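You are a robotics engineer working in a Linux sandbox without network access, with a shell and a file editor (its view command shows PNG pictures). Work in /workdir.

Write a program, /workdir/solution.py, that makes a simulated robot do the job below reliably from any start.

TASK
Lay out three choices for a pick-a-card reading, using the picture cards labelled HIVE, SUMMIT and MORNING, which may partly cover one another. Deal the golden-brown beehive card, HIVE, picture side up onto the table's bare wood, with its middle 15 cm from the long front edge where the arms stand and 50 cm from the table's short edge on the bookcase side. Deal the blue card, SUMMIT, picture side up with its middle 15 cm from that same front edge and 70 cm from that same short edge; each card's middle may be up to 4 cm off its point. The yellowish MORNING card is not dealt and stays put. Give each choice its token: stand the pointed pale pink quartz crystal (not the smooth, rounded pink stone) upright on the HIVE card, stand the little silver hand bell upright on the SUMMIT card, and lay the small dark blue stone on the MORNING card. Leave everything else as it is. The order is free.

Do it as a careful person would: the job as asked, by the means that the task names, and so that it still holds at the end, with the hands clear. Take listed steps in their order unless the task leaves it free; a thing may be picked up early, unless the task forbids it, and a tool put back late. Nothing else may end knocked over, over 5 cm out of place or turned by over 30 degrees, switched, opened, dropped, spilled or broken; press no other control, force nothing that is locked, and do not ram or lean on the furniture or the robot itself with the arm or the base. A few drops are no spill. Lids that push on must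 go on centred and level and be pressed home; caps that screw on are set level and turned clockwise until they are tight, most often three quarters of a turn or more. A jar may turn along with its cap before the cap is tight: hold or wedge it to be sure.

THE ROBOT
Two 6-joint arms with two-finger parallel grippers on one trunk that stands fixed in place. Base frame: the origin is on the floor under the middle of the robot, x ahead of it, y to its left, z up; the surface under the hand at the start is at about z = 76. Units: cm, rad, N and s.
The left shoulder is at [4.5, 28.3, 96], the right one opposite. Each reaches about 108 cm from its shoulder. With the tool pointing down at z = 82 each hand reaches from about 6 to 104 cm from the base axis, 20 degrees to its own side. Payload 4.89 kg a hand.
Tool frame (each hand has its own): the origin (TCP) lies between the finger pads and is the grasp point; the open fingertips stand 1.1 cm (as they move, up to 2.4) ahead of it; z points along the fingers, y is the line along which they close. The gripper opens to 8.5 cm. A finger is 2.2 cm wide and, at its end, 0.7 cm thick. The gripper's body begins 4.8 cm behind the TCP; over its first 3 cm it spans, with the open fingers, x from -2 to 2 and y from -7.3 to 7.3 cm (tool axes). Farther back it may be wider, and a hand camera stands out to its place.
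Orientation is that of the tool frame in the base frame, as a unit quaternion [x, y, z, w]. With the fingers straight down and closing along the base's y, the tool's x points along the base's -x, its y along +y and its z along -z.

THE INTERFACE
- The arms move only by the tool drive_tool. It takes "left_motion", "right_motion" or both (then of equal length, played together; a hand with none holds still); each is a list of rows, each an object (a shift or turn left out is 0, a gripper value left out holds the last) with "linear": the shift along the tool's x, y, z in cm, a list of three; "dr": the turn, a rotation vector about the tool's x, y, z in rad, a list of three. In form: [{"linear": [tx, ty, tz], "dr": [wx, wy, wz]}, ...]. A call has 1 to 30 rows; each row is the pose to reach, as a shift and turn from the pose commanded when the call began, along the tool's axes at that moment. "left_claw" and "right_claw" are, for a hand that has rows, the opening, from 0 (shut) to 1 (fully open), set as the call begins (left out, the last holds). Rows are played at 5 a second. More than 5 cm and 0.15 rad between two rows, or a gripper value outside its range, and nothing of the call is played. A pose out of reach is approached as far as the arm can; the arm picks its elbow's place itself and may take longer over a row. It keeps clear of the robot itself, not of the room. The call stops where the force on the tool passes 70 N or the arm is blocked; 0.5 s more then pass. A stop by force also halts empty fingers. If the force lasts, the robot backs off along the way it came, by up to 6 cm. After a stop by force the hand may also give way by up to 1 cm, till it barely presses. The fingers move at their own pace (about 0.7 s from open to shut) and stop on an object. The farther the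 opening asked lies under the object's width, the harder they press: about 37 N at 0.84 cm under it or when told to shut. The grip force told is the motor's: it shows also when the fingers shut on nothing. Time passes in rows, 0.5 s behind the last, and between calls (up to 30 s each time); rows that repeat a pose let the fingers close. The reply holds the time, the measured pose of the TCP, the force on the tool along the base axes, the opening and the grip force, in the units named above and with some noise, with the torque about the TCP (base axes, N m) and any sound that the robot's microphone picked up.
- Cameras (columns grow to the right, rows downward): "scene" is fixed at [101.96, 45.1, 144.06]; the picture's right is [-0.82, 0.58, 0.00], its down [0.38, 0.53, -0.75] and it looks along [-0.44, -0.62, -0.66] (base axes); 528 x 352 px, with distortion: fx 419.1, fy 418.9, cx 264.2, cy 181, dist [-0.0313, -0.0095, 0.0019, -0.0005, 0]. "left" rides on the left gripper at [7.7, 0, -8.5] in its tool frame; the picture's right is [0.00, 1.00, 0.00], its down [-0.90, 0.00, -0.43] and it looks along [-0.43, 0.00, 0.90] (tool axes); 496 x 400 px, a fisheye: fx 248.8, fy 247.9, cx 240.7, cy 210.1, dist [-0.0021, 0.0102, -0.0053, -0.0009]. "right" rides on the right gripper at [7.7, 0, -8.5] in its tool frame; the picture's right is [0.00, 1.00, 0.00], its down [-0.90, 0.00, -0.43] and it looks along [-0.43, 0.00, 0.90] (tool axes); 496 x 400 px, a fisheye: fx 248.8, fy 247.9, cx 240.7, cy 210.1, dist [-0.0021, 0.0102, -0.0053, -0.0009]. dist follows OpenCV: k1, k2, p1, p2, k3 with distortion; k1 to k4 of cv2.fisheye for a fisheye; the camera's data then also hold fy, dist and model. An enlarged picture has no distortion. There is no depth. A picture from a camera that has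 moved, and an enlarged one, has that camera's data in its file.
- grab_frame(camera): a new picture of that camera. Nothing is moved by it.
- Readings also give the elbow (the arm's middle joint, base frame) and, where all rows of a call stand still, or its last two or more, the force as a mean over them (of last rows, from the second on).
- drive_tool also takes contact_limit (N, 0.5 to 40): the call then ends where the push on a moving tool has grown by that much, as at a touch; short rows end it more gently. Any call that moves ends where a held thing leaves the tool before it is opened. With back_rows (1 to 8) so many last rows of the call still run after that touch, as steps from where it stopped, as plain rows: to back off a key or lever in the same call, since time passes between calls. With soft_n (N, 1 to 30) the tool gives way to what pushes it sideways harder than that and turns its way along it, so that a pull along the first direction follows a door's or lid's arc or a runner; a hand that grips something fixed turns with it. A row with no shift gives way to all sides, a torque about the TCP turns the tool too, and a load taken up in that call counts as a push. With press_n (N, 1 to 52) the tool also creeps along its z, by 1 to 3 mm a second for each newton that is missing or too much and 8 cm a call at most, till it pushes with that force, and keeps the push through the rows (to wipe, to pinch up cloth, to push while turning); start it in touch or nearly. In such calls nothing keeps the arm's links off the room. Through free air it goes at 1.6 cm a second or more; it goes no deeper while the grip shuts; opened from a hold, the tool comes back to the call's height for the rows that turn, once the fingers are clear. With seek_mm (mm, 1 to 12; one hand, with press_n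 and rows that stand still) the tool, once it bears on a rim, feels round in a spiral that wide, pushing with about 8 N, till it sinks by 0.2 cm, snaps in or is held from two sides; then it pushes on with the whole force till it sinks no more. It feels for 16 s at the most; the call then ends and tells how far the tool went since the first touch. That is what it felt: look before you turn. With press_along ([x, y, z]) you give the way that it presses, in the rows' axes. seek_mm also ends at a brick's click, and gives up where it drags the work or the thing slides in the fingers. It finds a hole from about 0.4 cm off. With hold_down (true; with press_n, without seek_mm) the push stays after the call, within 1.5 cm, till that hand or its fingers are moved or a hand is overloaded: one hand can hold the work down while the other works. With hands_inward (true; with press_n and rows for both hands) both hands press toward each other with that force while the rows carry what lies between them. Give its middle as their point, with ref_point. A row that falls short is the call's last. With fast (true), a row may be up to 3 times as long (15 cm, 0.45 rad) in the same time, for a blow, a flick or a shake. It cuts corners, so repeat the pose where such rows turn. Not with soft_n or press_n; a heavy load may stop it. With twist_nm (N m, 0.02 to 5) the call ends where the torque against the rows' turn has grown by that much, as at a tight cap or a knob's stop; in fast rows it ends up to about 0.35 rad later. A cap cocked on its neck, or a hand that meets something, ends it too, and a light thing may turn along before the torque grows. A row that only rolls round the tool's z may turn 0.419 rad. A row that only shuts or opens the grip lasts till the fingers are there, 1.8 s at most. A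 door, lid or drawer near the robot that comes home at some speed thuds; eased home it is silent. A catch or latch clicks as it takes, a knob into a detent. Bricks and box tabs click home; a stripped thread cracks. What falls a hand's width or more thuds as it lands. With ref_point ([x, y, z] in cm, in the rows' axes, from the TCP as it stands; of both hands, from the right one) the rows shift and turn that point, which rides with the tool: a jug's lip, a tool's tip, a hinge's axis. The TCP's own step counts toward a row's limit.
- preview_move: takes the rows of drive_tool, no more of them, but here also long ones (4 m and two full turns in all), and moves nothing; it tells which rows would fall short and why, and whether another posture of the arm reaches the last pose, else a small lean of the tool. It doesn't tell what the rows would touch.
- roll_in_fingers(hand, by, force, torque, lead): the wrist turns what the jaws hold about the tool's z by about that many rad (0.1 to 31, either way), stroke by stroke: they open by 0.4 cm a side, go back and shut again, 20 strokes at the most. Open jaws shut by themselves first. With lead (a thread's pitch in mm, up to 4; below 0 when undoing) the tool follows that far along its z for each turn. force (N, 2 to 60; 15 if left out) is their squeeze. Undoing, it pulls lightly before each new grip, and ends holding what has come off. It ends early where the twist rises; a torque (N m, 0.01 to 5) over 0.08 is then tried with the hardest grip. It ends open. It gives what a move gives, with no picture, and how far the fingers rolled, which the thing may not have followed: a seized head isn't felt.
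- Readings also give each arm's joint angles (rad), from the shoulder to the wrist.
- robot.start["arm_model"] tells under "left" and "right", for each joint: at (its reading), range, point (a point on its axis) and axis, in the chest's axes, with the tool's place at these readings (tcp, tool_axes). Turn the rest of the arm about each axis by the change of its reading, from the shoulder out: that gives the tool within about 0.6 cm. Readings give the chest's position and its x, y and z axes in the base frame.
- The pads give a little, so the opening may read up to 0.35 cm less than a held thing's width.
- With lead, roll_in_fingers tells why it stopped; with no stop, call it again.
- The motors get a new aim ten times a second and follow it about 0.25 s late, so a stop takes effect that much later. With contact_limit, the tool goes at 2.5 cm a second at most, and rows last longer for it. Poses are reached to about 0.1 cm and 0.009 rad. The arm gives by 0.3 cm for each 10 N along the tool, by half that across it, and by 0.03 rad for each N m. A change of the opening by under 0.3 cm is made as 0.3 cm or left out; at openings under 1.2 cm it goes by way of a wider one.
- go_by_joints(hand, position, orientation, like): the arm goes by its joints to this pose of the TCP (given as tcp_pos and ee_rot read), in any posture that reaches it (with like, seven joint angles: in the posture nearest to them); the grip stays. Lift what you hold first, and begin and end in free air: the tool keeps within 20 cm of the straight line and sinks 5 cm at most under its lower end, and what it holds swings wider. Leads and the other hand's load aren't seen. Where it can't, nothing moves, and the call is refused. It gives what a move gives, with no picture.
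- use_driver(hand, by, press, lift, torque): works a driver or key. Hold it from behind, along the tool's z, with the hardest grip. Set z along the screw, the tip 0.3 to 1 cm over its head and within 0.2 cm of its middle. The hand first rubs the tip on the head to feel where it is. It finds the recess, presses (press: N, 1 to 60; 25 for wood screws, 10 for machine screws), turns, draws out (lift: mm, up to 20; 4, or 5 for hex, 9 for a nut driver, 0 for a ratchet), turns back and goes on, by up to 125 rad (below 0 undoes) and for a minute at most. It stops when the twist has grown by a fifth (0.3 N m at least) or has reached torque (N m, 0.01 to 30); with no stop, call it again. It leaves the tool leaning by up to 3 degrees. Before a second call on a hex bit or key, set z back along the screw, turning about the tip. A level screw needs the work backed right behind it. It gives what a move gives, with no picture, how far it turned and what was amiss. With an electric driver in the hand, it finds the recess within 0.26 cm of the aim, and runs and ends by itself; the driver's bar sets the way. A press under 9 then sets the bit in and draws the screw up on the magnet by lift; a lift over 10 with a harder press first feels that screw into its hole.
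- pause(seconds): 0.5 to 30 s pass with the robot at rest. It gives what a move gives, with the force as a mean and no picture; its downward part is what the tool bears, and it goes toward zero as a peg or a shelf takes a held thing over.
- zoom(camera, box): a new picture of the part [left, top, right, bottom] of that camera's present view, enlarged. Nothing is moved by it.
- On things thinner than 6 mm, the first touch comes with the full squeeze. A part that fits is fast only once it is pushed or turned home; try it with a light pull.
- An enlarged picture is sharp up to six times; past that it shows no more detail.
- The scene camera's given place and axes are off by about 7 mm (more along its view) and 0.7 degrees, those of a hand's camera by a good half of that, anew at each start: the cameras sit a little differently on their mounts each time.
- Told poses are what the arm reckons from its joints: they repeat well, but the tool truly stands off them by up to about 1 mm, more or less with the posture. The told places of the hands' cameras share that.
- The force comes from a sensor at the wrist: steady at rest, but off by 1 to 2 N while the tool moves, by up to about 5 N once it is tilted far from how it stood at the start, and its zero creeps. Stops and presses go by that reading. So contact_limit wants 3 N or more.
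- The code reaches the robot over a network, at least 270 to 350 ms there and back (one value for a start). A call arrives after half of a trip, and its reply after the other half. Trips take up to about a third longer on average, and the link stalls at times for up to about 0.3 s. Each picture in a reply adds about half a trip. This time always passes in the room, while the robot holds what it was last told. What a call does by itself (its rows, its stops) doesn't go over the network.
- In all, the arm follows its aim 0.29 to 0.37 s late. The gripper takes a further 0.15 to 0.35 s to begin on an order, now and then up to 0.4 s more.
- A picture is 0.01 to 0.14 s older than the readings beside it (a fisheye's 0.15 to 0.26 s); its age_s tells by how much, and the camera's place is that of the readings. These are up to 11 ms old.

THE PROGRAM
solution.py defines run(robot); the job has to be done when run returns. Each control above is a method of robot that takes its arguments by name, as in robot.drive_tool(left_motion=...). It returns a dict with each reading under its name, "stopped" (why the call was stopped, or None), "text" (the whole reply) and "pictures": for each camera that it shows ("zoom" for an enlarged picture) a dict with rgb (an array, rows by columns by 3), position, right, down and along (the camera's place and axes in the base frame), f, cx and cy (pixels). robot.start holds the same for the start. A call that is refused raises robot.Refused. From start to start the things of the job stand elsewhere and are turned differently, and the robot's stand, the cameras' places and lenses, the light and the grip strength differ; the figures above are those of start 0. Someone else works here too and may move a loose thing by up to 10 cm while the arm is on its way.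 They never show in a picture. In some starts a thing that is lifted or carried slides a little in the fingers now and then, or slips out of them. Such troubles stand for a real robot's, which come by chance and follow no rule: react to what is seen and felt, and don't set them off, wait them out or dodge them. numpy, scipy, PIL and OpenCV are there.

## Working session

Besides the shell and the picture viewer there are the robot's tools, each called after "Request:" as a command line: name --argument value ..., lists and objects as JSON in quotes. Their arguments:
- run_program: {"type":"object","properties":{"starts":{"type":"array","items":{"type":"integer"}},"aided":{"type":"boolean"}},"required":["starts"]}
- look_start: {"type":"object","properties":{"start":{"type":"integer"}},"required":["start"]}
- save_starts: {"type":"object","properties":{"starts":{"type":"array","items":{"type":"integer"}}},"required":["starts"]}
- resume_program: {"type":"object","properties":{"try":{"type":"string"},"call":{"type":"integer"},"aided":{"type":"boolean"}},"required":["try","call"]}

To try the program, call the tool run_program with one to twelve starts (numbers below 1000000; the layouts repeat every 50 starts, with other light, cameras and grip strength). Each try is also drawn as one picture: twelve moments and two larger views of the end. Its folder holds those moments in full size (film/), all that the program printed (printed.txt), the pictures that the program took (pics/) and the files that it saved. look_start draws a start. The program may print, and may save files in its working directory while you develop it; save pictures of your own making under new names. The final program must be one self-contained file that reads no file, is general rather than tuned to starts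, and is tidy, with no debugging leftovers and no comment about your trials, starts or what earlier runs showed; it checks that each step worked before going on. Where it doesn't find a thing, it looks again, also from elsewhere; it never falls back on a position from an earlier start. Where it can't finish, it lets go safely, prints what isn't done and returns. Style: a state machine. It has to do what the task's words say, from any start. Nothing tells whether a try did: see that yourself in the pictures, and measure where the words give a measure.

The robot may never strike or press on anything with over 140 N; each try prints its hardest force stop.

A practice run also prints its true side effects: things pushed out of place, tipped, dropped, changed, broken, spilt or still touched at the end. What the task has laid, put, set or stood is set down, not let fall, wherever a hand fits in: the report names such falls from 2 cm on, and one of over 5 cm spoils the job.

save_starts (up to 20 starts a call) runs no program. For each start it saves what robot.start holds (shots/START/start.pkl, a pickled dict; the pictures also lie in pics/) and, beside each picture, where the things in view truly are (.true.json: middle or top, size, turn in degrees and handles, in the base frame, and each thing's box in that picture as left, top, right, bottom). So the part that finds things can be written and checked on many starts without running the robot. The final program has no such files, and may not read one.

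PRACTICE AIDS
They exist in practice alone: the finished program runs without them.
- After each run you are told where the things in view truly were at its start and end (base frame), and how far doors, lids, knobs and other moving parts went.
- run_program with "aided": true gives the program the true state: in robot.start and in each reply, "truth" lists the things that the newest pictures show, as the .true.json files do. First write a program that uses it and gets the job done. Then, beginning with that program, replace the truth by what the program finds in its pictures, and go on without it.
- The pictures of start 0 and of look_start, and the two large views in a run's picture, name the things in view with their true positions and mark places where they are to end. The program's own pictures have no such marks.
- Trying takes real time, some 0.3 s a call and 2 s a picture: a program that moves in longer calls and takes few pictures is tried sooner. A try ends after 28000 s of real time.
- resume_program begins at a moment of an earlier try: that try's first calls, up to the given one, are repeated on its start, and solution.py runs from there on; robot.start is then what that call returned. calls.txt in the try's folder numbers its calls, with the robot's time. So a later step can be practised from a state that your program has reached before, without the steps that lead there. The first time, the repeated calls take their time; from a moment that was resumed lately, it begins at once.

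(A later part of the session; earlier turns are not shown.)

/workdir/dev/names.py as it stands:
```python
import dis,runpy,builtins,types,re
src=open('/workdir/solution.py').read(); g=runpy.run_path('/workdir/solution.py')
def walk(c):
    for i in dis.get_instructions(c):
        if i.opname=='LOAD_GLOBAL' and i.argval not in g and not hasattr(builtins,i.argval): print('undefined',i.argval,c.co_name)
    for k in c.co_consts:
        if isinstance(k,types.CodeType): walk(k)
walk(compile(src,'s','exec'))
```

Request:
run_program --starts '[2,10]' --aided true

```text
start 2: the program ran to its end; ended at 1141 s after 397 calls; force stops 0; side effects: bell tipped; picture: runs/015_start2/film.png
truly, at the start (base frame, cm): hive card middle [89.6, 8.1, 76.8], its own corners [[81.4, 10.7, 77.1], [84.2, 1.5, 76.3], [97.8, 5.5, 76.4], [95.0, 14.8, 77.1]], 100% lying open; bare table edge top [53.5, 0.0, 76.0], turned -90.0 degrees; summit card middle [90.9, 7.3, 76.6], its own corners [[84.9, 13.5, 77.2], [87.3, -0.5, 76.1], [96.9, 1.2, 76.1], [94.4, 15.1, 77.1]], 100% lying open; quartz crystal middle [101.7, -27.2, 77.5], turned 71.0 degrees; hand bell middle [74.9, -23.8, 78.8], turned -83.0 degrees; blue stone middle [57.7, -44.4, 76.8], turned -174.0 degrees; morning card middle [92.0, 5.1, 76.1], its own corners [[84.1, 8.6, 76.0], [85.9, -1.0, 76.1], [99.8, 1.6, 76.0], [98.1, 11.1, 76.0]], 100% lying open; purple stone middle [77.5, 41.0, 77.0], turned 145.0 degrees; rain card middle [76.5, 40.9, 76.1], its own corners [[69.1, 45.3, 76.1], [69.7, 35.6, 76.1], [83.9, 36.6, 76.1], [83.2, 46.3, 76.1]], 100% lying open; shelter card middle [76.4, 41.1, 76.2], its own corners [[69.0, 45.5, 76.1], [69.6, 35.8, 76.1], [83.8, 36.7, 76.1], [83.2, 46.4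, 76.1]], 100% lying open; bottle cap middle [95.1, 21.4, 83.5], turned -70.0 degrees; marbled begin card middle [76.4, -4.1, 76.1], its own corners [[70.5, 2.1, 76.0], [68.4, -7.4, 76.0], [82.3, -10.4, 76.0], [84.3, -0.9, 76.1]], 100% lying open; marbled breathe card middle [79.4, -2.7, 76.0], its own corners [[71.7, 1.1, 76.0], [73.1, -8.5, 76.0], [87.1, -6.5, 76.0], [85.7, 3.1, 76.0]], 100% lying open; jasper chip middle [91.7, 19.7, 76.3], turned -70.0 degrees; bottle cap middle [97.2, 15.0, 83.5], turned -56.0 degrees; mint oil bottle middle [95.1, 21.4, 80.0], turned -70.0 degrees
truly, at the end (base frame, cm): hive card middle [55.2, 19.8, 76.0], its own corners [[47.0, 22.1, 76.0], [50.0, 12.9, 76.0], [63.5, 17.4, 76.0], [60.5, 26.6, 76.0]], 100% lying open; bare table edge top [53.5, 0.0, 76.0], turned -90.0 degrees; summit card middle [56.1, -1.5, 76.0], its own corners [[50.7, 5.2, 76.0], [51.8, -8.9, 76.0], [61.5, -8.1, 76.0], [60.3, 6.0, 76.0]], 100% lying open; quartz crystal middle [54.6, 19.3, 77.6], turned -129.0 degrees; hand bell middle [60.2, -4.0, 76.8], turned -22.0 degrees; blue stone middle [91.8, 5.0, 76.9], turned -159.0 degrees; morning card middle [92.3, 4.2, 76.0], its own corners [[84.3, 7.3, 76.0], [86.6, -2.1, 76.1], [100.4, 1.2, 76.0], [98.1, 10.6, 76.0]], 100% lying open; renewal card middle [76.9, 54.9, 76.2], its own corners [[70.2, 60.3, 76.1], [69.5, 50.6, 76.1], [83.6, 49.5, 76.1], [84.4, 59.2, 76.1]], 100% lying open; marbled listen card middle [77.5, -56.5, 76.1], its own corners [[69.9, -52.4, 76.0], [70.9, -62.1, 76.0], [85.1, -60.6, 76.0], [84.0, -51.0, 76.0]], 100% lying open; pink stone middle [78.0, 54.9, 77.0], turned -74.0 degrees
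truly, parts that move: lighter trigger slides from 0 (shut) to 9 (open) mm: -0 at the start, -0 to -0 on the way, -0 at the end; bell clapper turns from -28 (shut) to 28 (open) degrees: -13.4 at the start, -16.4 to -13.3 on the way, -13.7 at the end
Not done: stand the hand bell on the SUMMIT card; stand the quartz crystal on the HIVE card.

start 10: the program ran to its end; ended at 2385 s after 878 calls; force stops 0; side effects: quartz tipped; quartz crystal was let fall 3 cm into its place; blue stone was let fall 3 cm into its place; picture: runs/015_start10/film.png
truly, at the start (base frame, cm): hive card middle [79.6, 13.1, 76.8], its own corners [[71.4, 15.7, 77.1], [74.2, 6.5, 76.3], [87.8, 10.5, 76.4], [85.0, 19.8, 77.1]], 100% lying open; bare table edge top [43.5, 5.0, 76.0], turned -90.0 degrees; summit card middle [80.9, 12.3, 76.6], its own corners [[74.9, 18.5, 77.2], [77.3, 4.5, 76.1], [86.9, 6.2, 76.1], [84.4, 20.1, 77.1]], 100% lying open; quartz crystal middle [73.2, -11.5, 77.5], turned 38.0 degrees; hand bell middle [83.8, -17.7, 78.8], turned -175.0 degrees; blue stone middle [38.4, 2.7, 76.8], turned -79.0 degrees; morning card middle [82.0, 10.1, 76.1], its own corners [[74.1, 13.6, 76.0], [75.9, 4.0, 76.1], [89.8, 6.6, 76.0], [88.1, 16.1, 76.0]], 100% lying open; purple stone middle [67.5, 46.0, 77.0], turned 145.0 degrees; shelter card middle [66.4, 46.1, 76.2], its own corners [[59.0, 50.5, 76.1], [59.6, 40.8, 76.1], [73.8, 41.7, 76.1], [73.2, 51.4, 76.1]], 100% lying open; rain card middle [66.5, 45.9, 76.1], its own corners [[59.1, 50.3, 76.1], [59.7, 40.6, 76.1], [73.9, 41.6, 76.1], [73.2, 51.3, 76.1]], 100% lying open; marbled begin card middle [66.4, 0.9, 76.1], its own corners [[60.5, 7.1, 76.0], [58.4, -2.4, 76.0], [72.3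, -5.4, 76.0], [74.3, 4.1, 76.1]], 100% lying open; marbled breathe card middle [69.4, 2.3, 76.0], its own corners [[61.7, 6.1, 76.0], [63.1, -3.5, 76.0], [77.1, -1.5, 76.0], [75.7, 8.1, 76.0]], 100% lying open; bottle cap middle [85.1, 26.4, 83.5], turned -70.0 degrees; trust card middle [67.0, -37.6, 76.9], its own corners [[59.8, -32.9, 76.8], [60.0, -42.6, 76.8], [74.2, -42.3, 76.9], [74.0, -32.6, 76.9]], 100% lying open; moss card middle [67.0, -37.5, 76.8], its own corners [[59.8, -32.8, 76.8], [60.0, -42.5, 76.8], [74.2, -42.2, 76.8], [74.0, -32.5, 76.8]], 100% lying open; breeze card middle [67.0, -37.5, 76.8], its own corners [[59.7, -32.9, 76.7], [60.0, -42.6, 76.7], [74.2, -42.2, 76.7], [73.9, -32.5, 76.7]], 100% lying open
truly, at the end (base frame, cm): hive card middle [45.4, 24.8, 76.0], its own corners [[37.4, 27.9, 76.0], [39.7, 18.5, 76.0], [53.5, 21.8, 76.0], [51.2, 31.2, 76.0]], 100% lying open; bare table edge top [43.5, 5.0, 76.0], turned -90.0 degrees; summit card middle [45.0, 4.8, 76.0], its own corners [[38.6, 10.5, 76.0], [42.0, -3.3, 76.0], [51.4, -0.9, 76.0], [48.0, 12.8, 76.0]], 100% lying open; quartz crystal middle [47.9, 24.1, 76.8], turned -95.0 degrees; hand bell middle [45.1, 4.8, 78.8], turned 148.0 degrees; blue stone middle [52.6, -23.3, 77.2], turned 165.0 degrees; morning card middle [82.4, 9.0, 76.1], its own corners [[74.4, 12.2, 76.0], [76.5, 2.7, 76.1], [90.4, 5.9, 76.0], [88.2, 15.4, 76.0]], 100% lying open; pink stone middle [68.0, 59.9, 77.0], turned -74.0 degrees; renewal card middle [66.9, 59.9, 76.2], its own corners [[60.2, 65.3, 76.1], [59.5, 55.6, 76.1], [73.6, 54.5, 76.1], [74.4, 64.2, 76.1]], 100% lying open; marbled listen card middle [67.5, -51.5, 76.1], its own corners [[59.9, -47.4, 76.0], [60.9, -57.1, 76.0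], [75.1, -55.6, 76.0], [74.0, -45.9, 76.0]], 100% lying open; purple stone middle [67.5, 46.0, 77.0], turned 145.0 degrees; shelter card middle [66.4, 46.1, 76.2], its own corners [[59.0, 50.5, 76.1], [59.6, 40.8, 76.1], [73.8, 41.7, 76.1], [73.2, 51.4, 76.1]], 100% lying open; rain card middle [66.5, 45.9, 76.1], its own corners [[59.1, 50.3, 76.1], [59.7, 40.6, 76.1], [73.9, 41.6, 76.1], [73.2, 51.3, 76.1]], 100% lying open; trust card middle [67.0, -37.6, 76.9], its own corners [[59.8, -32.9, 76.8], [60.0, -42.6, 76.8], [74.2, -42.3, 76.9], [74.0, -32.6, 76.9]], 100% lying open; moss card middle [67.0, -37.5, 76.8], its own corners [[59.8, -32.8, 76.8], [60.0, -42.5, 76.8], [74.2, -42.2, 76.8], [74.0, -32.5, 76.8]], 100% lying open; gate card middle [67.0, -37.5, 76.7], its own corners [[59.9, -32.8, 76.6], [60.0, -42.5, 76.6], [74.2, -42.3, 76.6], [74.1, -32.6, 76.6]], 100% lying open
truly, parts that move: lighter trigger slides from 0 (shut) to 9 (open) mm: -0 at the start, -0 to -0 on the way, -0 at the end; bell clapper turns from -28 (shut) to 28 (open) degrees: 9.1 at the start, -13.2 to 12.1 on the way, 1.7 at the end; card box lid turns from 0 (shut) to 105 (open) degrees: -0 at the start, -0 to -0 on the way, -0 at the end
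Not done: lay the blue stone on the MORNING card; stand the quartz crystal on the HIVE card.
```

```bash
cd /workdir && python dev/sm.py 015
```

```text
start10 err 1.08 stone0.74 crystal0.77 bell0.48 card0.88 hHI0.65 hSU0.88 hst0.9 hbe0.34 hcr0.38 :: t2.73|t3.73|g2.57|t2.88|t2.71|t2.74|g1.89|t3.93|g1.96|t2.93|g1.96|
|!DROP crystal [46.2,26.4] 102 @203|crystal [45.3,25.9] LYING 4.0 0.50|g2.69|t2.87|crystal [45.2,24.6] LYING 4.0 0.57|g2.69|  234 r 698.0 [43.75,25.0,81.62] gap 2.69 20.4  right hand out of reach,approached as far as the arm can: row 2 (row 2: the arm would meet the other arm; short by 0.1 cm |  235 r 701.5 [43.77,25.02,80.58] gap 2.69 20.7  right hand out of reach,approached as far as the arm can: row 12 (row 12: the arm would meet the other arm; short by 0.3 |  236 r 703.1 [43.77,25.01,80.58] gap 2.69 21.1  right hand out of reach,approached as far as the arm can: row 3 (row 3: the arm would meet the other arm; short by 0.4 cm|t4.58NONE|  240 r 715.4 [40.99,24.31,105.95] gap 8.52 0.0  right hand out of reach,approached as far as the arm can: row 9 (row 9: joint 3 at its end (1 is at the shoulder); short |!CHECK right hand did not arrive (out of reach)|  241 r 716.9 [40.57,24.07,105.87] gap 8.52 0.1  right hand out of reach,approached as far as the arm can: row 2 (row 2: joint 3 at its end (1 is at the shoulder); short |!CHECK right hand did not arrive (out of reach)|!FAIL 103 2.6|g1.89|  245 r 733.6 [73.72,-11.96,82.74] gap 0.0 17.0 stopped in row 23 (right hand): the held thing left the tool; the commanded pose is now the measured one|
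|!DROP bell [68.2,-10.3] 0 @249|bell [76.7,-15.4] LYING 4.0 0.10|bell [68.2,-10.3] up 11.0 0.48|g1.89|  274 r 812.1 [60.37,-7.63,82.93] gap 0.32 16.1 stopped in row 8 (right hand): the held thing left the tool; the commanded pose is now the measured one|!CARRY_TOKEN hand bell did not arrive (stopped in row 8 (right hand): held thing left tool; commanded pose is now measured one)|t6.92|g1.84|t3.86|!OK 0 0.0|g1.84|
|!DROP bell [65.7,-10.8] 98 @310|bell [58.5,-17.0] LYING 4.0 0.18|bell [64.8,-11.1] LYING 11.0 0.75|bell [64.7,-11.1] LYING 4.0 0.80|g2.16|  335 r 985.2 [59.51,-9.01,81.94] gap 0.0 16.4 stopped in row 8 (right hand): the held thing left the tool; the commanded pose is now the measured one|!CARRY_TOKEN hand bell slipped from fingers|bell [59.3,-10.0] LYING 4.0 0.75|g2.12|t2.93|bell [45.2,5.0] LYING 4.0 0.76|g1.96|  366 r 1072.5 [45.9,4.52,80.91] gap 0.0 17.5 stopped in row 5 (right hand): the held thing left the tool; the commanded pose is now the measured one|!CARRY_TOKEN hand bell slipped from fingers|bell [44.5,5.5] LYING 4.0 0.75|g1.92|t2.88|!OK 0 0.0|g2.48|
|!DROP stone [69.6,-2.2] 1 @401|g2.52|t2.82|!OK 0 1.1|g1.84|
|!DROP bell [48.2,3.5] 96 @434|bell [47.5,2.7] LYING 4.0 0.47|g1.89|  448 r 1314.0 [44.37,3.59,82.47] gap 0.32 17.2 stopped in row 6 (right hand): the held thing left the tool; the commanded pose is now the measured one|!CARRY_TOKEN hand bell did not arrive (stopped in row 6 (right hand): held thing left tool; commanded pose is now measured one)|t6.48|!OK 0 0.6|g1.84|
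|!DROP bell [70.1,-15.7] 98 @467|bell [65.3,-17.7] LYING 4.0 0.11|bell [69.1,-15.6] LYING 11.0 0.53|bell [69.1,-15.7] LYING 4.0 0.54|g2.07|t2.96|bell [45.1,4.8] LYING 4.0 0.60|g1.92|  509 r 1488.1 [45.88,4.34,81.81] gap 0.0 16.7 stopped in row 8 (right hand): the held thing left the tool; the commanded pose is now the measured one|!CARRY_TOKEN hand bell slipped from fingers|bell [44.4,5.1] LYING 4.0 0.58|g1.92|t2.88|!OK 0 0.1|g2.48|
|!DROP stone [52.6,-23.3] 98 @545|stone [52.6,-23.1] up 4.0 0.35|stone [52.7,-23.1] up 11.0 0.39|stone [52.7,-23.1] up 4.0 0.38|stone [38.1,6.3] up 4.0 -0.47|stone [85.1,6.7] up 4.0 -0.46|stone [100.3,-22.8] up 4.0 -0.44|stone [81.7,-26.4] up 4.0 -0.13|stone [92.4,-53.3] up 4.0 0.02|stone [53.2,-23.1] up 4.0 0.38|stone [47.6,23.9] up 4.0 -0.06|stone [45.5,5.0] up 4.0 -0.30|stone [45.5,5.0] up 4.0 -0.33|stone [92.3,-53.2] up 4.0 0.01|stone [71.1,-26.6] up 11.0 0.07|stone [61.7,-1.6] up 11.0 0.31|stone [61.8,-1.8] up 4.0 0.31|stone [45.0,-0.5] up 11.0 0.26|stone [25.3,-27.9] up 11.0 -0.34|stone [39.3,-32.1] up 11.0 -0.39|stone [68.5,-36.6] up 11.0 -0.22|!CHECK blue stone was not found|stone [52.6,-23.1] up 4.0 0.38|stone [52.8,-23.0] up 11.0 0.38|stone [52.6,-23.1] up 4.0 0.38|stone [53.2,-23.2] up 4.0 0.37|stone [47.6,23.9] up 4.0 -0.05|stone [45.5,5.0] up 4.0 -0.27|stone [45.5,5.0] up 4.0 -0.32|stone [92.3,-53.3] up 4.0 0.02|stone [52.6,-23.1] up 4.0 0.38|stone [47.6,24.0] up 4.0 -0.04|stone [45.5,5.0] up 4.0 -0.31|stone [45.5,5.0] up 4.0 -0.32|stone [92.3,-53.3] up 4.0 0.01|stone [71.1,-26.5] up 11.0 0.06|stone [61.7,-1.6] up 11.0 0.31|stone [61.8,-1.8] up 4.0 0.31|stone [44.9,-0.5] up 11.0 0.30|stone [45.0,-0.5] up 4.0 0.26|stone [31.3,-17.2] up 11.0 -0.31|stone [39.4,-32.1] up 11.0 -0.48|stone [68.7,-38.5] up 11.0 -0.23|!CHECK blue stone was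 not found|!FAIL 98 43.9|g1.84|
|!DROP bell [54.3,1.3] 98 @852|bell [53.4,0.7] LYING 4.0 0.44|g1.89|t3.52|!OK 0 0.1|!Not done: lay blue stone on MORNING card; stand crystal on HIVE card.
start2 err 1.08 stone0.71 crystal0.68 bell0.41 card0.87 hHI0.78 hSU0.93 hst0.83 hbe0.43 hcr0.62 :: t2.74|t3.26|g2.48|t2.97|t2.67|t2.69|g1.88|t3.87|g1.99|t3.06|g1.99|
|!DROP crystal [70.4,-1.8] 100 @205|crystal [69.5,-1.7] LYING 4.0 0.65|g2.68|t2.92|crystal [55.1,19.6] LYING 4.0 0.63|g2.71|t2.42|  242 r 715.6 [47.71,19.89,105.97] gap 8.52 0.0  right hand out of reach,approached as far as the arm can: row 8 (row 8: joint 3 at its end (1 is at the shoulder); short |!CHECK right hand did not arrive (out of reach)|  244 r 718.3 [47.6,19.73,105.9] gap 8.52 0.1  right hand out of reach,approached as far as the arm can: row 1 (row 1: joint 3 at its end (1 is at the shoulder); short by|!CHECK right hand did not arrive (out of reach)|!FAIL 0 0.8|g1.88|
|!DROP bell [82.0,-18.3] 98 @252|bell [78.7,-20.6] LYING 4.0 0.07|bell [81.3,-18.8] LYING 11.0 0.56|bell [81.3,-18.8] LYING 4.0 0.56|g2.08|t2.9|bell [55.5,-0.4] LYING 4.0 0.60|g1.88|  295 r 871.2 [55.13,0.33,80.62] gap 0.0 33.9 stopped in row 4 (right hand): the held thing left the tool; the commanded pose is now the measured one|!CARRY_TOKEN hand bell slipped from fingers|bell [56.4,-1.3] LYING 4.0 0.42|g1.8|  310 r 911.9 [56.01,-0.65,80.73] gap 0.0 29.7 stopped in row 5 (right hand): the held thing left the tool; the commanded pose is now the measured one|!CARRY_TOKEN hand bell slipped from fingers|bell [57.3,-2.7] LYING 4.0 0.47|g1.73|  325 r 952.0 [56.82,-1.96,80.43] gap 0.0 26.9 stopped in row 4 (right hand): the held thing left the tool; the commanded pose is now the measured one|!CARRY_TOKEN hand bell slipped from fingers|bell [58.3,-3.7] LYING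 4.0 0.58|g1.76|  340 r 991.8 [57.86,-2.98,80.54] gap 0.0 33.9 stopped in row 4 (right hand): the held thing left the tool; the commanded pose is now the measured one|!CARRY_TOKEN hand bell slipped from fingers|bell [60.3,-5.0] LYING 4.0 0.52|!FAIL 98 4.8|g2.48|
|!DROP stone [89.1,2.7] 0 @357|!OK 0 3.6|g2.48|
|!DROP stone [85.8,1.4] 1 @372|g2.48|t2.87|!OK 0 0.9|!Not done: stand hand bell on SUMMIT card; stand crystal on HIVE card.
```

```bash
cd /workdir/dev && cat build.sh && wc -l parts/* && cat parts/p1_geom.py parts/p2_table.py
```

```text
#!/bin/sh
cd /workdir; cat dev/parts/p*.py "$@" > solution.py; python dev/names.py && wc -l solution.py
  234 parts/p1_geom.py
   89 parts/p2_table.py
  126 parts/p3_cards.py
  134 parts/p4_tokens.py
  168 parts/p5_hand.py
  110 parts/p6_carry.py
  101 parts/p7_scene.py
  254 parts/p8_job.py
 1216 total
"""Lay out a pick-a-card reading: deal HIVE and SUMMIT and give each of the three cards its token.

The left hand deals the cards by sliding them under its fingertips; the right hand carries
the tokens. Lengths are in cm, angles in rad, forces in N and places in the base frame.
"""
from dataclasses import dataclass
from enum import Enum, auto
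from functools import cached_property
from itertools import combinations, product

import cv2
import numpy as np
from scipy import ndimage
from scipy.optimize import least_squares, minimize
from scipy.spatial.transform import Rotation

TABLE_Z = 76.0
UP = np.array([0.0, 0.0, 1.0])


class Trouble(Exception):
    """A step did not work out."""


# ---------------------------------------------------------------- geometry

def turn(vector):
    return Rotation.from_rotvec(vector).as_matrix()


def attitude(yaw=0.0, lean=0.0):
    """Tool axes with the fingers down, swung by `lean` towards the heading `yaw`."""
    return turn([0, 0, yaw]) @ turn([0, -lean, 0]) @ np.diag([-1.0, 1.0, -1.0])


def heading(angle):
    return np.array([np.cos(angle), np.sin(angle)])


def bearing(vector):
    return np.arctan2(vector[1], vector[0])


def wrap(angle, period=2 * np.pi):
    return (angle + period / 2) % period - period / 2


def length(vector):
    return np.linalg.norm(vector, axis=-1)


def over_table(xy, height=0.0):
    xy = np.asarray(xy, float)[..., :2]
    return np.concatenate([xy, np.full(xy.shape[:-1] + (1,), TABLE_Z + height)], -1)


def lattice(*axes):
    return np.stack(np.meshgrid(*axes, indexing="ij"), -1)


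class Grid:
    """A raster on the table top: rows run along x, columns along y."""

    def __init__(self, low, high, cell):
        self.low, self.cell = np.asarray(low, float), cell
        self.xy = lattice(*(np.arange(a, b, cell) for a, b in zip(low, high)))
        self.shape = self.xy.shape[:2]

    def index(self, xy):
        return (np.asarray(xy)[..., :2] - self.low) / self.cell

    def read(self, layer, xy, outside=0.0):
        at = np.moveaxis(self.index(np.atleast_2d(xy)), -1, 0)
        return ndimage.map_coordinates(np.asarray(layer, np.float32), at, order=1, cval=outside)

    def polygon(self, corners):
        mask = np.zeros(self.shape, np.uint8)
        cv2.fillConvexPoly(mask, np.rint(self.index(corners)[:, ::-1] * 16).astype(np.int32), 1, shift=4)
        return mask > 0

    def distance_to(self, mask):
        return ndimage.distance_transform_edt(~mask) * self.cell

    def without_specks(self, mask, width):
        size = int(width / self.cell) | 1
        disc = cv2.getStructuringElement(cv2.MORPH_ELLIPSE, (size, size))
        return cv2.morphologyEx(mask.astype(np.uint8), cv2.MORPH_OPEN, disc) > 0


# ---------------------------------------------------------------- cameras

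# Boxes (half size in x, y from, y to, z from, z to) that enclose one side of the open gripper.
OPEN_GRIPPER = ((1.5, 3.8, 5.6, -3.0, 1.6), (2.0, 4.0, 8.0, -6.0, -2.0), (2.2, 0.0, 8.0, -9.0, -4.8))
HUE_FIRST = np.eye(3) - 0.24  # mixes tones so that brightness counts for less than hue


def tones(rgb):
    """Colours on a scale on which a change of exposure or colour cast is only a shift."""
    return np.log(rgb + 20.0)


class View:
    """A picture of a hand's camera, with the pose of the tool that carried it."""

    def __init__(self, picture, tcp, tool_axes):
        self.rgb = np.ascontiguousarray(picture["rgb"])
        self.focal = np.array([picture["f"], picture.get("fy", picture["f"])])
        self.centre = np.array([picture["cx"], picture["cy"]]) - 0.5  # counted from the first pixel's middle
        self.fisheye = np.array(picture["dist"]) if picture.get("model") == "fisheye" else None
        self.tcp, self.tool_axes = tcp, tool_axes
        self.told_place = np.array(picture["position"], float)
        self.told_axes = np.column_stack([picture[key] for key in ("right", "down", "along")])
        self.correct(np.zeros(6))

    def correct(self, mount):
        """Allow for the camera's shift and turn on its mount, given in tool axes."""
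        self.place = self.told_place + self.tool_axes @ mount[:3]
        self.axes = turn(self.tool_axes @ mount[3:]) @ self.told_axes
        return self

    def _stretch(self, angle):
        return np.polyval([*self.fisheye[::-1], 1.0], angle ** 2)

    def pixels(self, points):
        local = (np.asarray(points) - self.place) @ self.axes
        if self.fisheye is None:
            scale = 1 / np.maximum(local[..., 2], 1e-3)
        else:
            radius = length(local[..., :2]) + 1e-9
            angle = np.minimum(np.arctan2(radius, local[..., 2]), 1.5)
            scale = angle * self._stretch(angle) / radius
        return self.centre + self.focal * local[..., :2] * scale[..., None]

    def read(self, image, points):
        """The values of an image of the view's size, channels last, where the points show."""
        spots = np.moveaxis(self.pixels(points), -1, 0)[::-1]
        return np.stack([ndimage.map_coordinates(channel, spots, float, order=1, mode="nearest")
                         for channel in np.moveaxis(image, -1, 0)], -1)

    @cached_property
    def softened(self):
        return cv2.GaussianBlur(self.rgb.astype(np.float32), None, 1.5)

    @cached_property
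    def edges(self):
        """The colour gradient at twice its angle, as strong as it stands out from those around it."""
        blur = max(1.0, 0.065 * self.focal[0] * self.axes[2, 2] / (TABLE_Z - self.place[2]))
        down, right = np.gradient(cv2.GaussianBlur(tones(self.rgb) @ HUE_FIRST, None, blur), axis=(0, 1))
        doubled = cv2.GaussianBlur(np.stack([right ** 2 - down ** 2, 2 * right * down], -1).sum(2), None, blur)
        strength = np.sqrt(length(doubled)) + 1e-9
        usual = cv2.GaussianBlur(strength, None, 8 * blur) + 0.01 / blur
        return 2 * doubled / (strength * (strength + 2 * usual))[..., None]

    def colours(self, points):
        return self.read(self.softened, points)

    def rays(self, pixels):
        flat = (np.asarray(pixels, float) - self.centre) / self.focal
        radius = length(flat)[..., None] + 1e-9
        angle = np.arctan(radius)
        if self.fisheye is not None:
            for _ in range(8):
                angle = radius / self._stretch(np.minimum(angle, 1.5))
        return np.concatenate([flat / radius * np.sin(angle), np.cos(angle)], -1) @ self.axes.T

    def ground(self, pixels, height=0.0):
        """Where the pixels' rays meet the level `height` over the table."""
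        rays = self.rays(pixels)
        run = (TABLE_Z + height - self.place[2]) / np.minimum(rays[..., 2:], -1e-3)
        return self.place[:2] + rays[..., :2] * run

    def unobstructed(self):
        """The pixels that show neither the open gripper nor the dark rim of the lens."""
        rows, columns = self.rgb.shape[:2]
        clear = np.ones((rows, columns), np.uint8)
        if self.fisheye is not None:
            spots = lattice(np.arange(rows), np.arange(columns))[..., ::-1]
            clear[length((spots - self.centre) / self.focal) > 1.02] = 0
        for x, y0, y1, z0, z1 in OPEN_GRIPPER:
            for side in (-1, 1):
                box = lattice([-x, 0, x], side * np.linspace(y0, y1, 4), np.linspace(z0, z1, 4))
                spots = self.pixels(self.tcp + box.reshape(-1, 3) @ self.tool_axes.T)
                cv2.fillConvexPoly(clear, cv2.convexHull(np.clip(spots, -2e4, 2e4).astype(np.int32)), 0)
        return clear

    def from_above(self, grid, height=0.0):
        """The picture laid onto the grid, and the cells that it shows."""
        spots = self.pixels(over_table(grid.xy, height)).astype(np.float32)
        seen = cv2.remap(self.unobstructed() * 255, spots, None, cv2.INTER_LINEAR) == 255
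        return cv2.remap(self.rgb, spots, None, cv2.INTER_LINEAR), seen


def mount_error(views):
    """The camera's shift and turn on its mount that bring the views of the table into register."""
    sift, matcher = cv2.SIFT_create(contrastThreshold=0.02), cv2.BFMatcher()
    middle = np.mean([view.tcp[:2] for view in views], 0)
    grid = Grid(middle - 40, middle + 40, 0.1)
    features = []
    for view in views:
        image, seen = view.from_above(grid)
        keys, marks = sift.detectAndCompute(cv2.cvtColor(image, cv2.COLOR_RGB2GRAY),
                                            (grid.distance_to(~seen) > 1).astype(np.uint8))
        if len(keys) > 1:
            xy = grid.low + grid.cell * np.array([key.pt[::-1] for key in keys])
            features.append((view, xy, view.pixels(over_table(xy)), marks))
    pairs = []
    for (one, xy1, spots1, marks1), (other, xy2, spots2, marks2) in combinations(features, 2):
        found = [(best.queryIdx, best.trainIdx) for best, second in matcher.knnMatch(marks1, marks2, k=2)
                 if best.distance < 0.8 * second.distance
                 and length(xy1[best.queryIdx] - xy2[best.trainIdx]) < 2.5]
        if found:
            first, second = np.transpose(found)
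            pairs.append((one, spots1[first], other, spots2[second]))
    if sum(len(pair[1]) for pair in pairs) < 30:
        return np.zeros(6)
    spread = np.array([0.4, 0.4, 0.4, 0.008, 0.008, 0.008])

    def misfit(mount):
        for view in views:
            view.correct(mount)
        gaps = [0.03 * mount / spread]
        for one, a, other, b in pairs:
            rays1, rays2 = one.rays(a), other.rays(b)
            across = np.cross(rays1, rays2)
            gaps.append(across @ (one.place - other.place) / np.maximum(length(across), 0.05))
            gaps.append(0.2 * (one.ground(a, 0.1) - other.ground(b, 0.1)).ravel())
        return np.concatenate(gaps)

    mount = np.zeros(6)
    for tolerance in (0.5, 0.15, 0.06):
        mount = least_squares(misfit, mount, loss="cauchy", f_scale=tolerance, x_scale=spread).x
    return mount



# ---------------------------------------------------------------- the table

def merged(layers, rank=0.5):
    """Cell by cell, the median (or another rank) of the (values, seen) layers that show the cell."""
    stack = np.sort([np.where(seen.T, values.T, np.nan).T.astype(np.float32) for values, seen in layers], 0)
    chosen = (rank * (np.isfinite(stack).sum(0, keepdims=True) - 1)).astype(int)
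    return np.nan_to_num(np.take_along_axis(stack, chosen, 0)[0])


class Table:
    """The table's edges, and a map of what lies on its wood and its black cloth."""

    def __init__(self, views):
        self.grid = Grid((10, -100), (130, 100), 0.25)
        layers = [view.from_above(self.grid) for view in views]
        self._find_edges(layers)
        self._map_clutter(merged(layers))

    def _steps(self, slopes, direction, region):
        """The mean change of colour across each line that is square to the direction."""
        distance = self.grid.xy[region] @ direction
        line = ((distance - distance.min()) / self.grid.cell + 0.5).astype(int)
        count = np.bincount(line)
        change = [np.bincount(line, slope) / count.max() for slope in (slopes[region] @ direction).T]
        return distance.min() + self.grid.cell * np.arange(len(count)), np.transpose(change)

    def _find_edges(self, layers):
        grid = self.grid
        slopes = merged([(np.stack(np.gradient(cv2.GaussianBlur(tones(image), None, 1.0), axis=(0, 1)), -1),
                             grid.distance_to(~seen) > 1) for image, seen in layers])
        middle = (np.abs(grid.xy[..., 1]) < 50) & (grid.xy[..., 0] > 20)
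        options = []
        for angle in np.arange(-0.3, 0.3, 0.005):
            distance, change = self._steps(slopes, heading(angle), middle)
            darkening = ndimage.uniform_filter1d(-change.sum(1), 8)
            hem = distance[darkening.argmax()]
            edge = length(change) * (distance < hem - 15)
            options.append((edge.max() * darkening.max(), angle, distance[edge.argmax()], hem))
        _, angle, front, hem = max(options)
        self.axes = np.array([heading(angle), heading(angle - np.pi / 2)])
        distance, change = self._steps(slopes, self.axes[1], np.abs(grid.xy @ self.axes[0] - hem) < hem - front)
        change = change.sum(1) * np.sign(distance)
        left, right = (distance[(change * (distance * side > 30)).argmax()] for side in (-1, 1))
        self.corner = np.array([front, left]) @ self.axes  # the front corner on the bookcase side
        self.wood_depth, self.width = hem - front, right - left
        if not (20 < self.wood_depth < 35 and 130 < self.width < 150):
            raise Trouble("the table's edges were not found")

    def _map_clutter(self, image):
        depth, across = np.moveaxis((self.grid.xy - self.corner) @ self.axes.T, -1, 0)
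        self.top = (depth > 0) & (across > 0) & (across < self.width)
        colour = tones(image)
        wood = np.median(colour[self.top & (depth < self.wood_depth)], 0)
        cloth = colour.max(-1) < wood.max() - 0.8
        wooden = (np.ptp(colour - wood, axis=-1) < 0.3) & (depth < self.wood_depth + 1)
        self.clutter = self.grid.without_specks(~(cloth | wooden), 1.5) | ~self.top

    def point(self, from_front, from_side):
        return self.corner + np.array([from_front, from_side]) @ self.axes

    def on_wood(self, xy, inset=0.0):
        return (xy - self.corner) @ self.axes[0] < self.wood_depth - inset

    def forget(self, outline):
        """Take a thing off the map whose place is followed from now on."""
        self.clutter &= ~(self.grid.polygon(outline) & self.top)

    def crowding(self, outline, others):
        """For each place of a thing's middle, how much of other things lies within its outline."""
        taken = 0.2 * self.clutter + sum(self.grid.polygon(other) for other in others)
        shape = Grid((-15, -15), (15.1, 15.1), self.grid.cell).polygon(outline - outline.mean(0))
        overlap = cv2.filter2D(taken.astype(np.float32), -1, shape * np.float32(self.grid.cell ** 2))
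        return cv2.GaussianBlur(overlap, None, 1 / self.grid.cell)

    def free_place(self, crowding, near):
        cost = 10 * crowding + length(self.grid.xy - near)
        return self.grid.xy[np.unravel_index(cost.argmin(), cost.shape)]

    def route(self, crowding, start, goal):
        """A short way in two straight legs that meets the least: the bend and the goal."""
        bends = (start + goal) / 2 + lattice(*[np.arange(-24, 25, 1.5)] * 2).reshape(-1, 1, 2)
        share = np.linspace(0, 1, 40)[:, None]
        cost = 0.01 * length(bends[:, 0] - (start + goal) / 2)
        for end in (start, goal):
            met = self.grid.read(crowding, bends + share * (end - bends), outside=100).mean(1)
            cost += length(end - bends[:, 0]) * (1 + 2 * met)
        return [bends[cost.argmin(), 0], goal]
```

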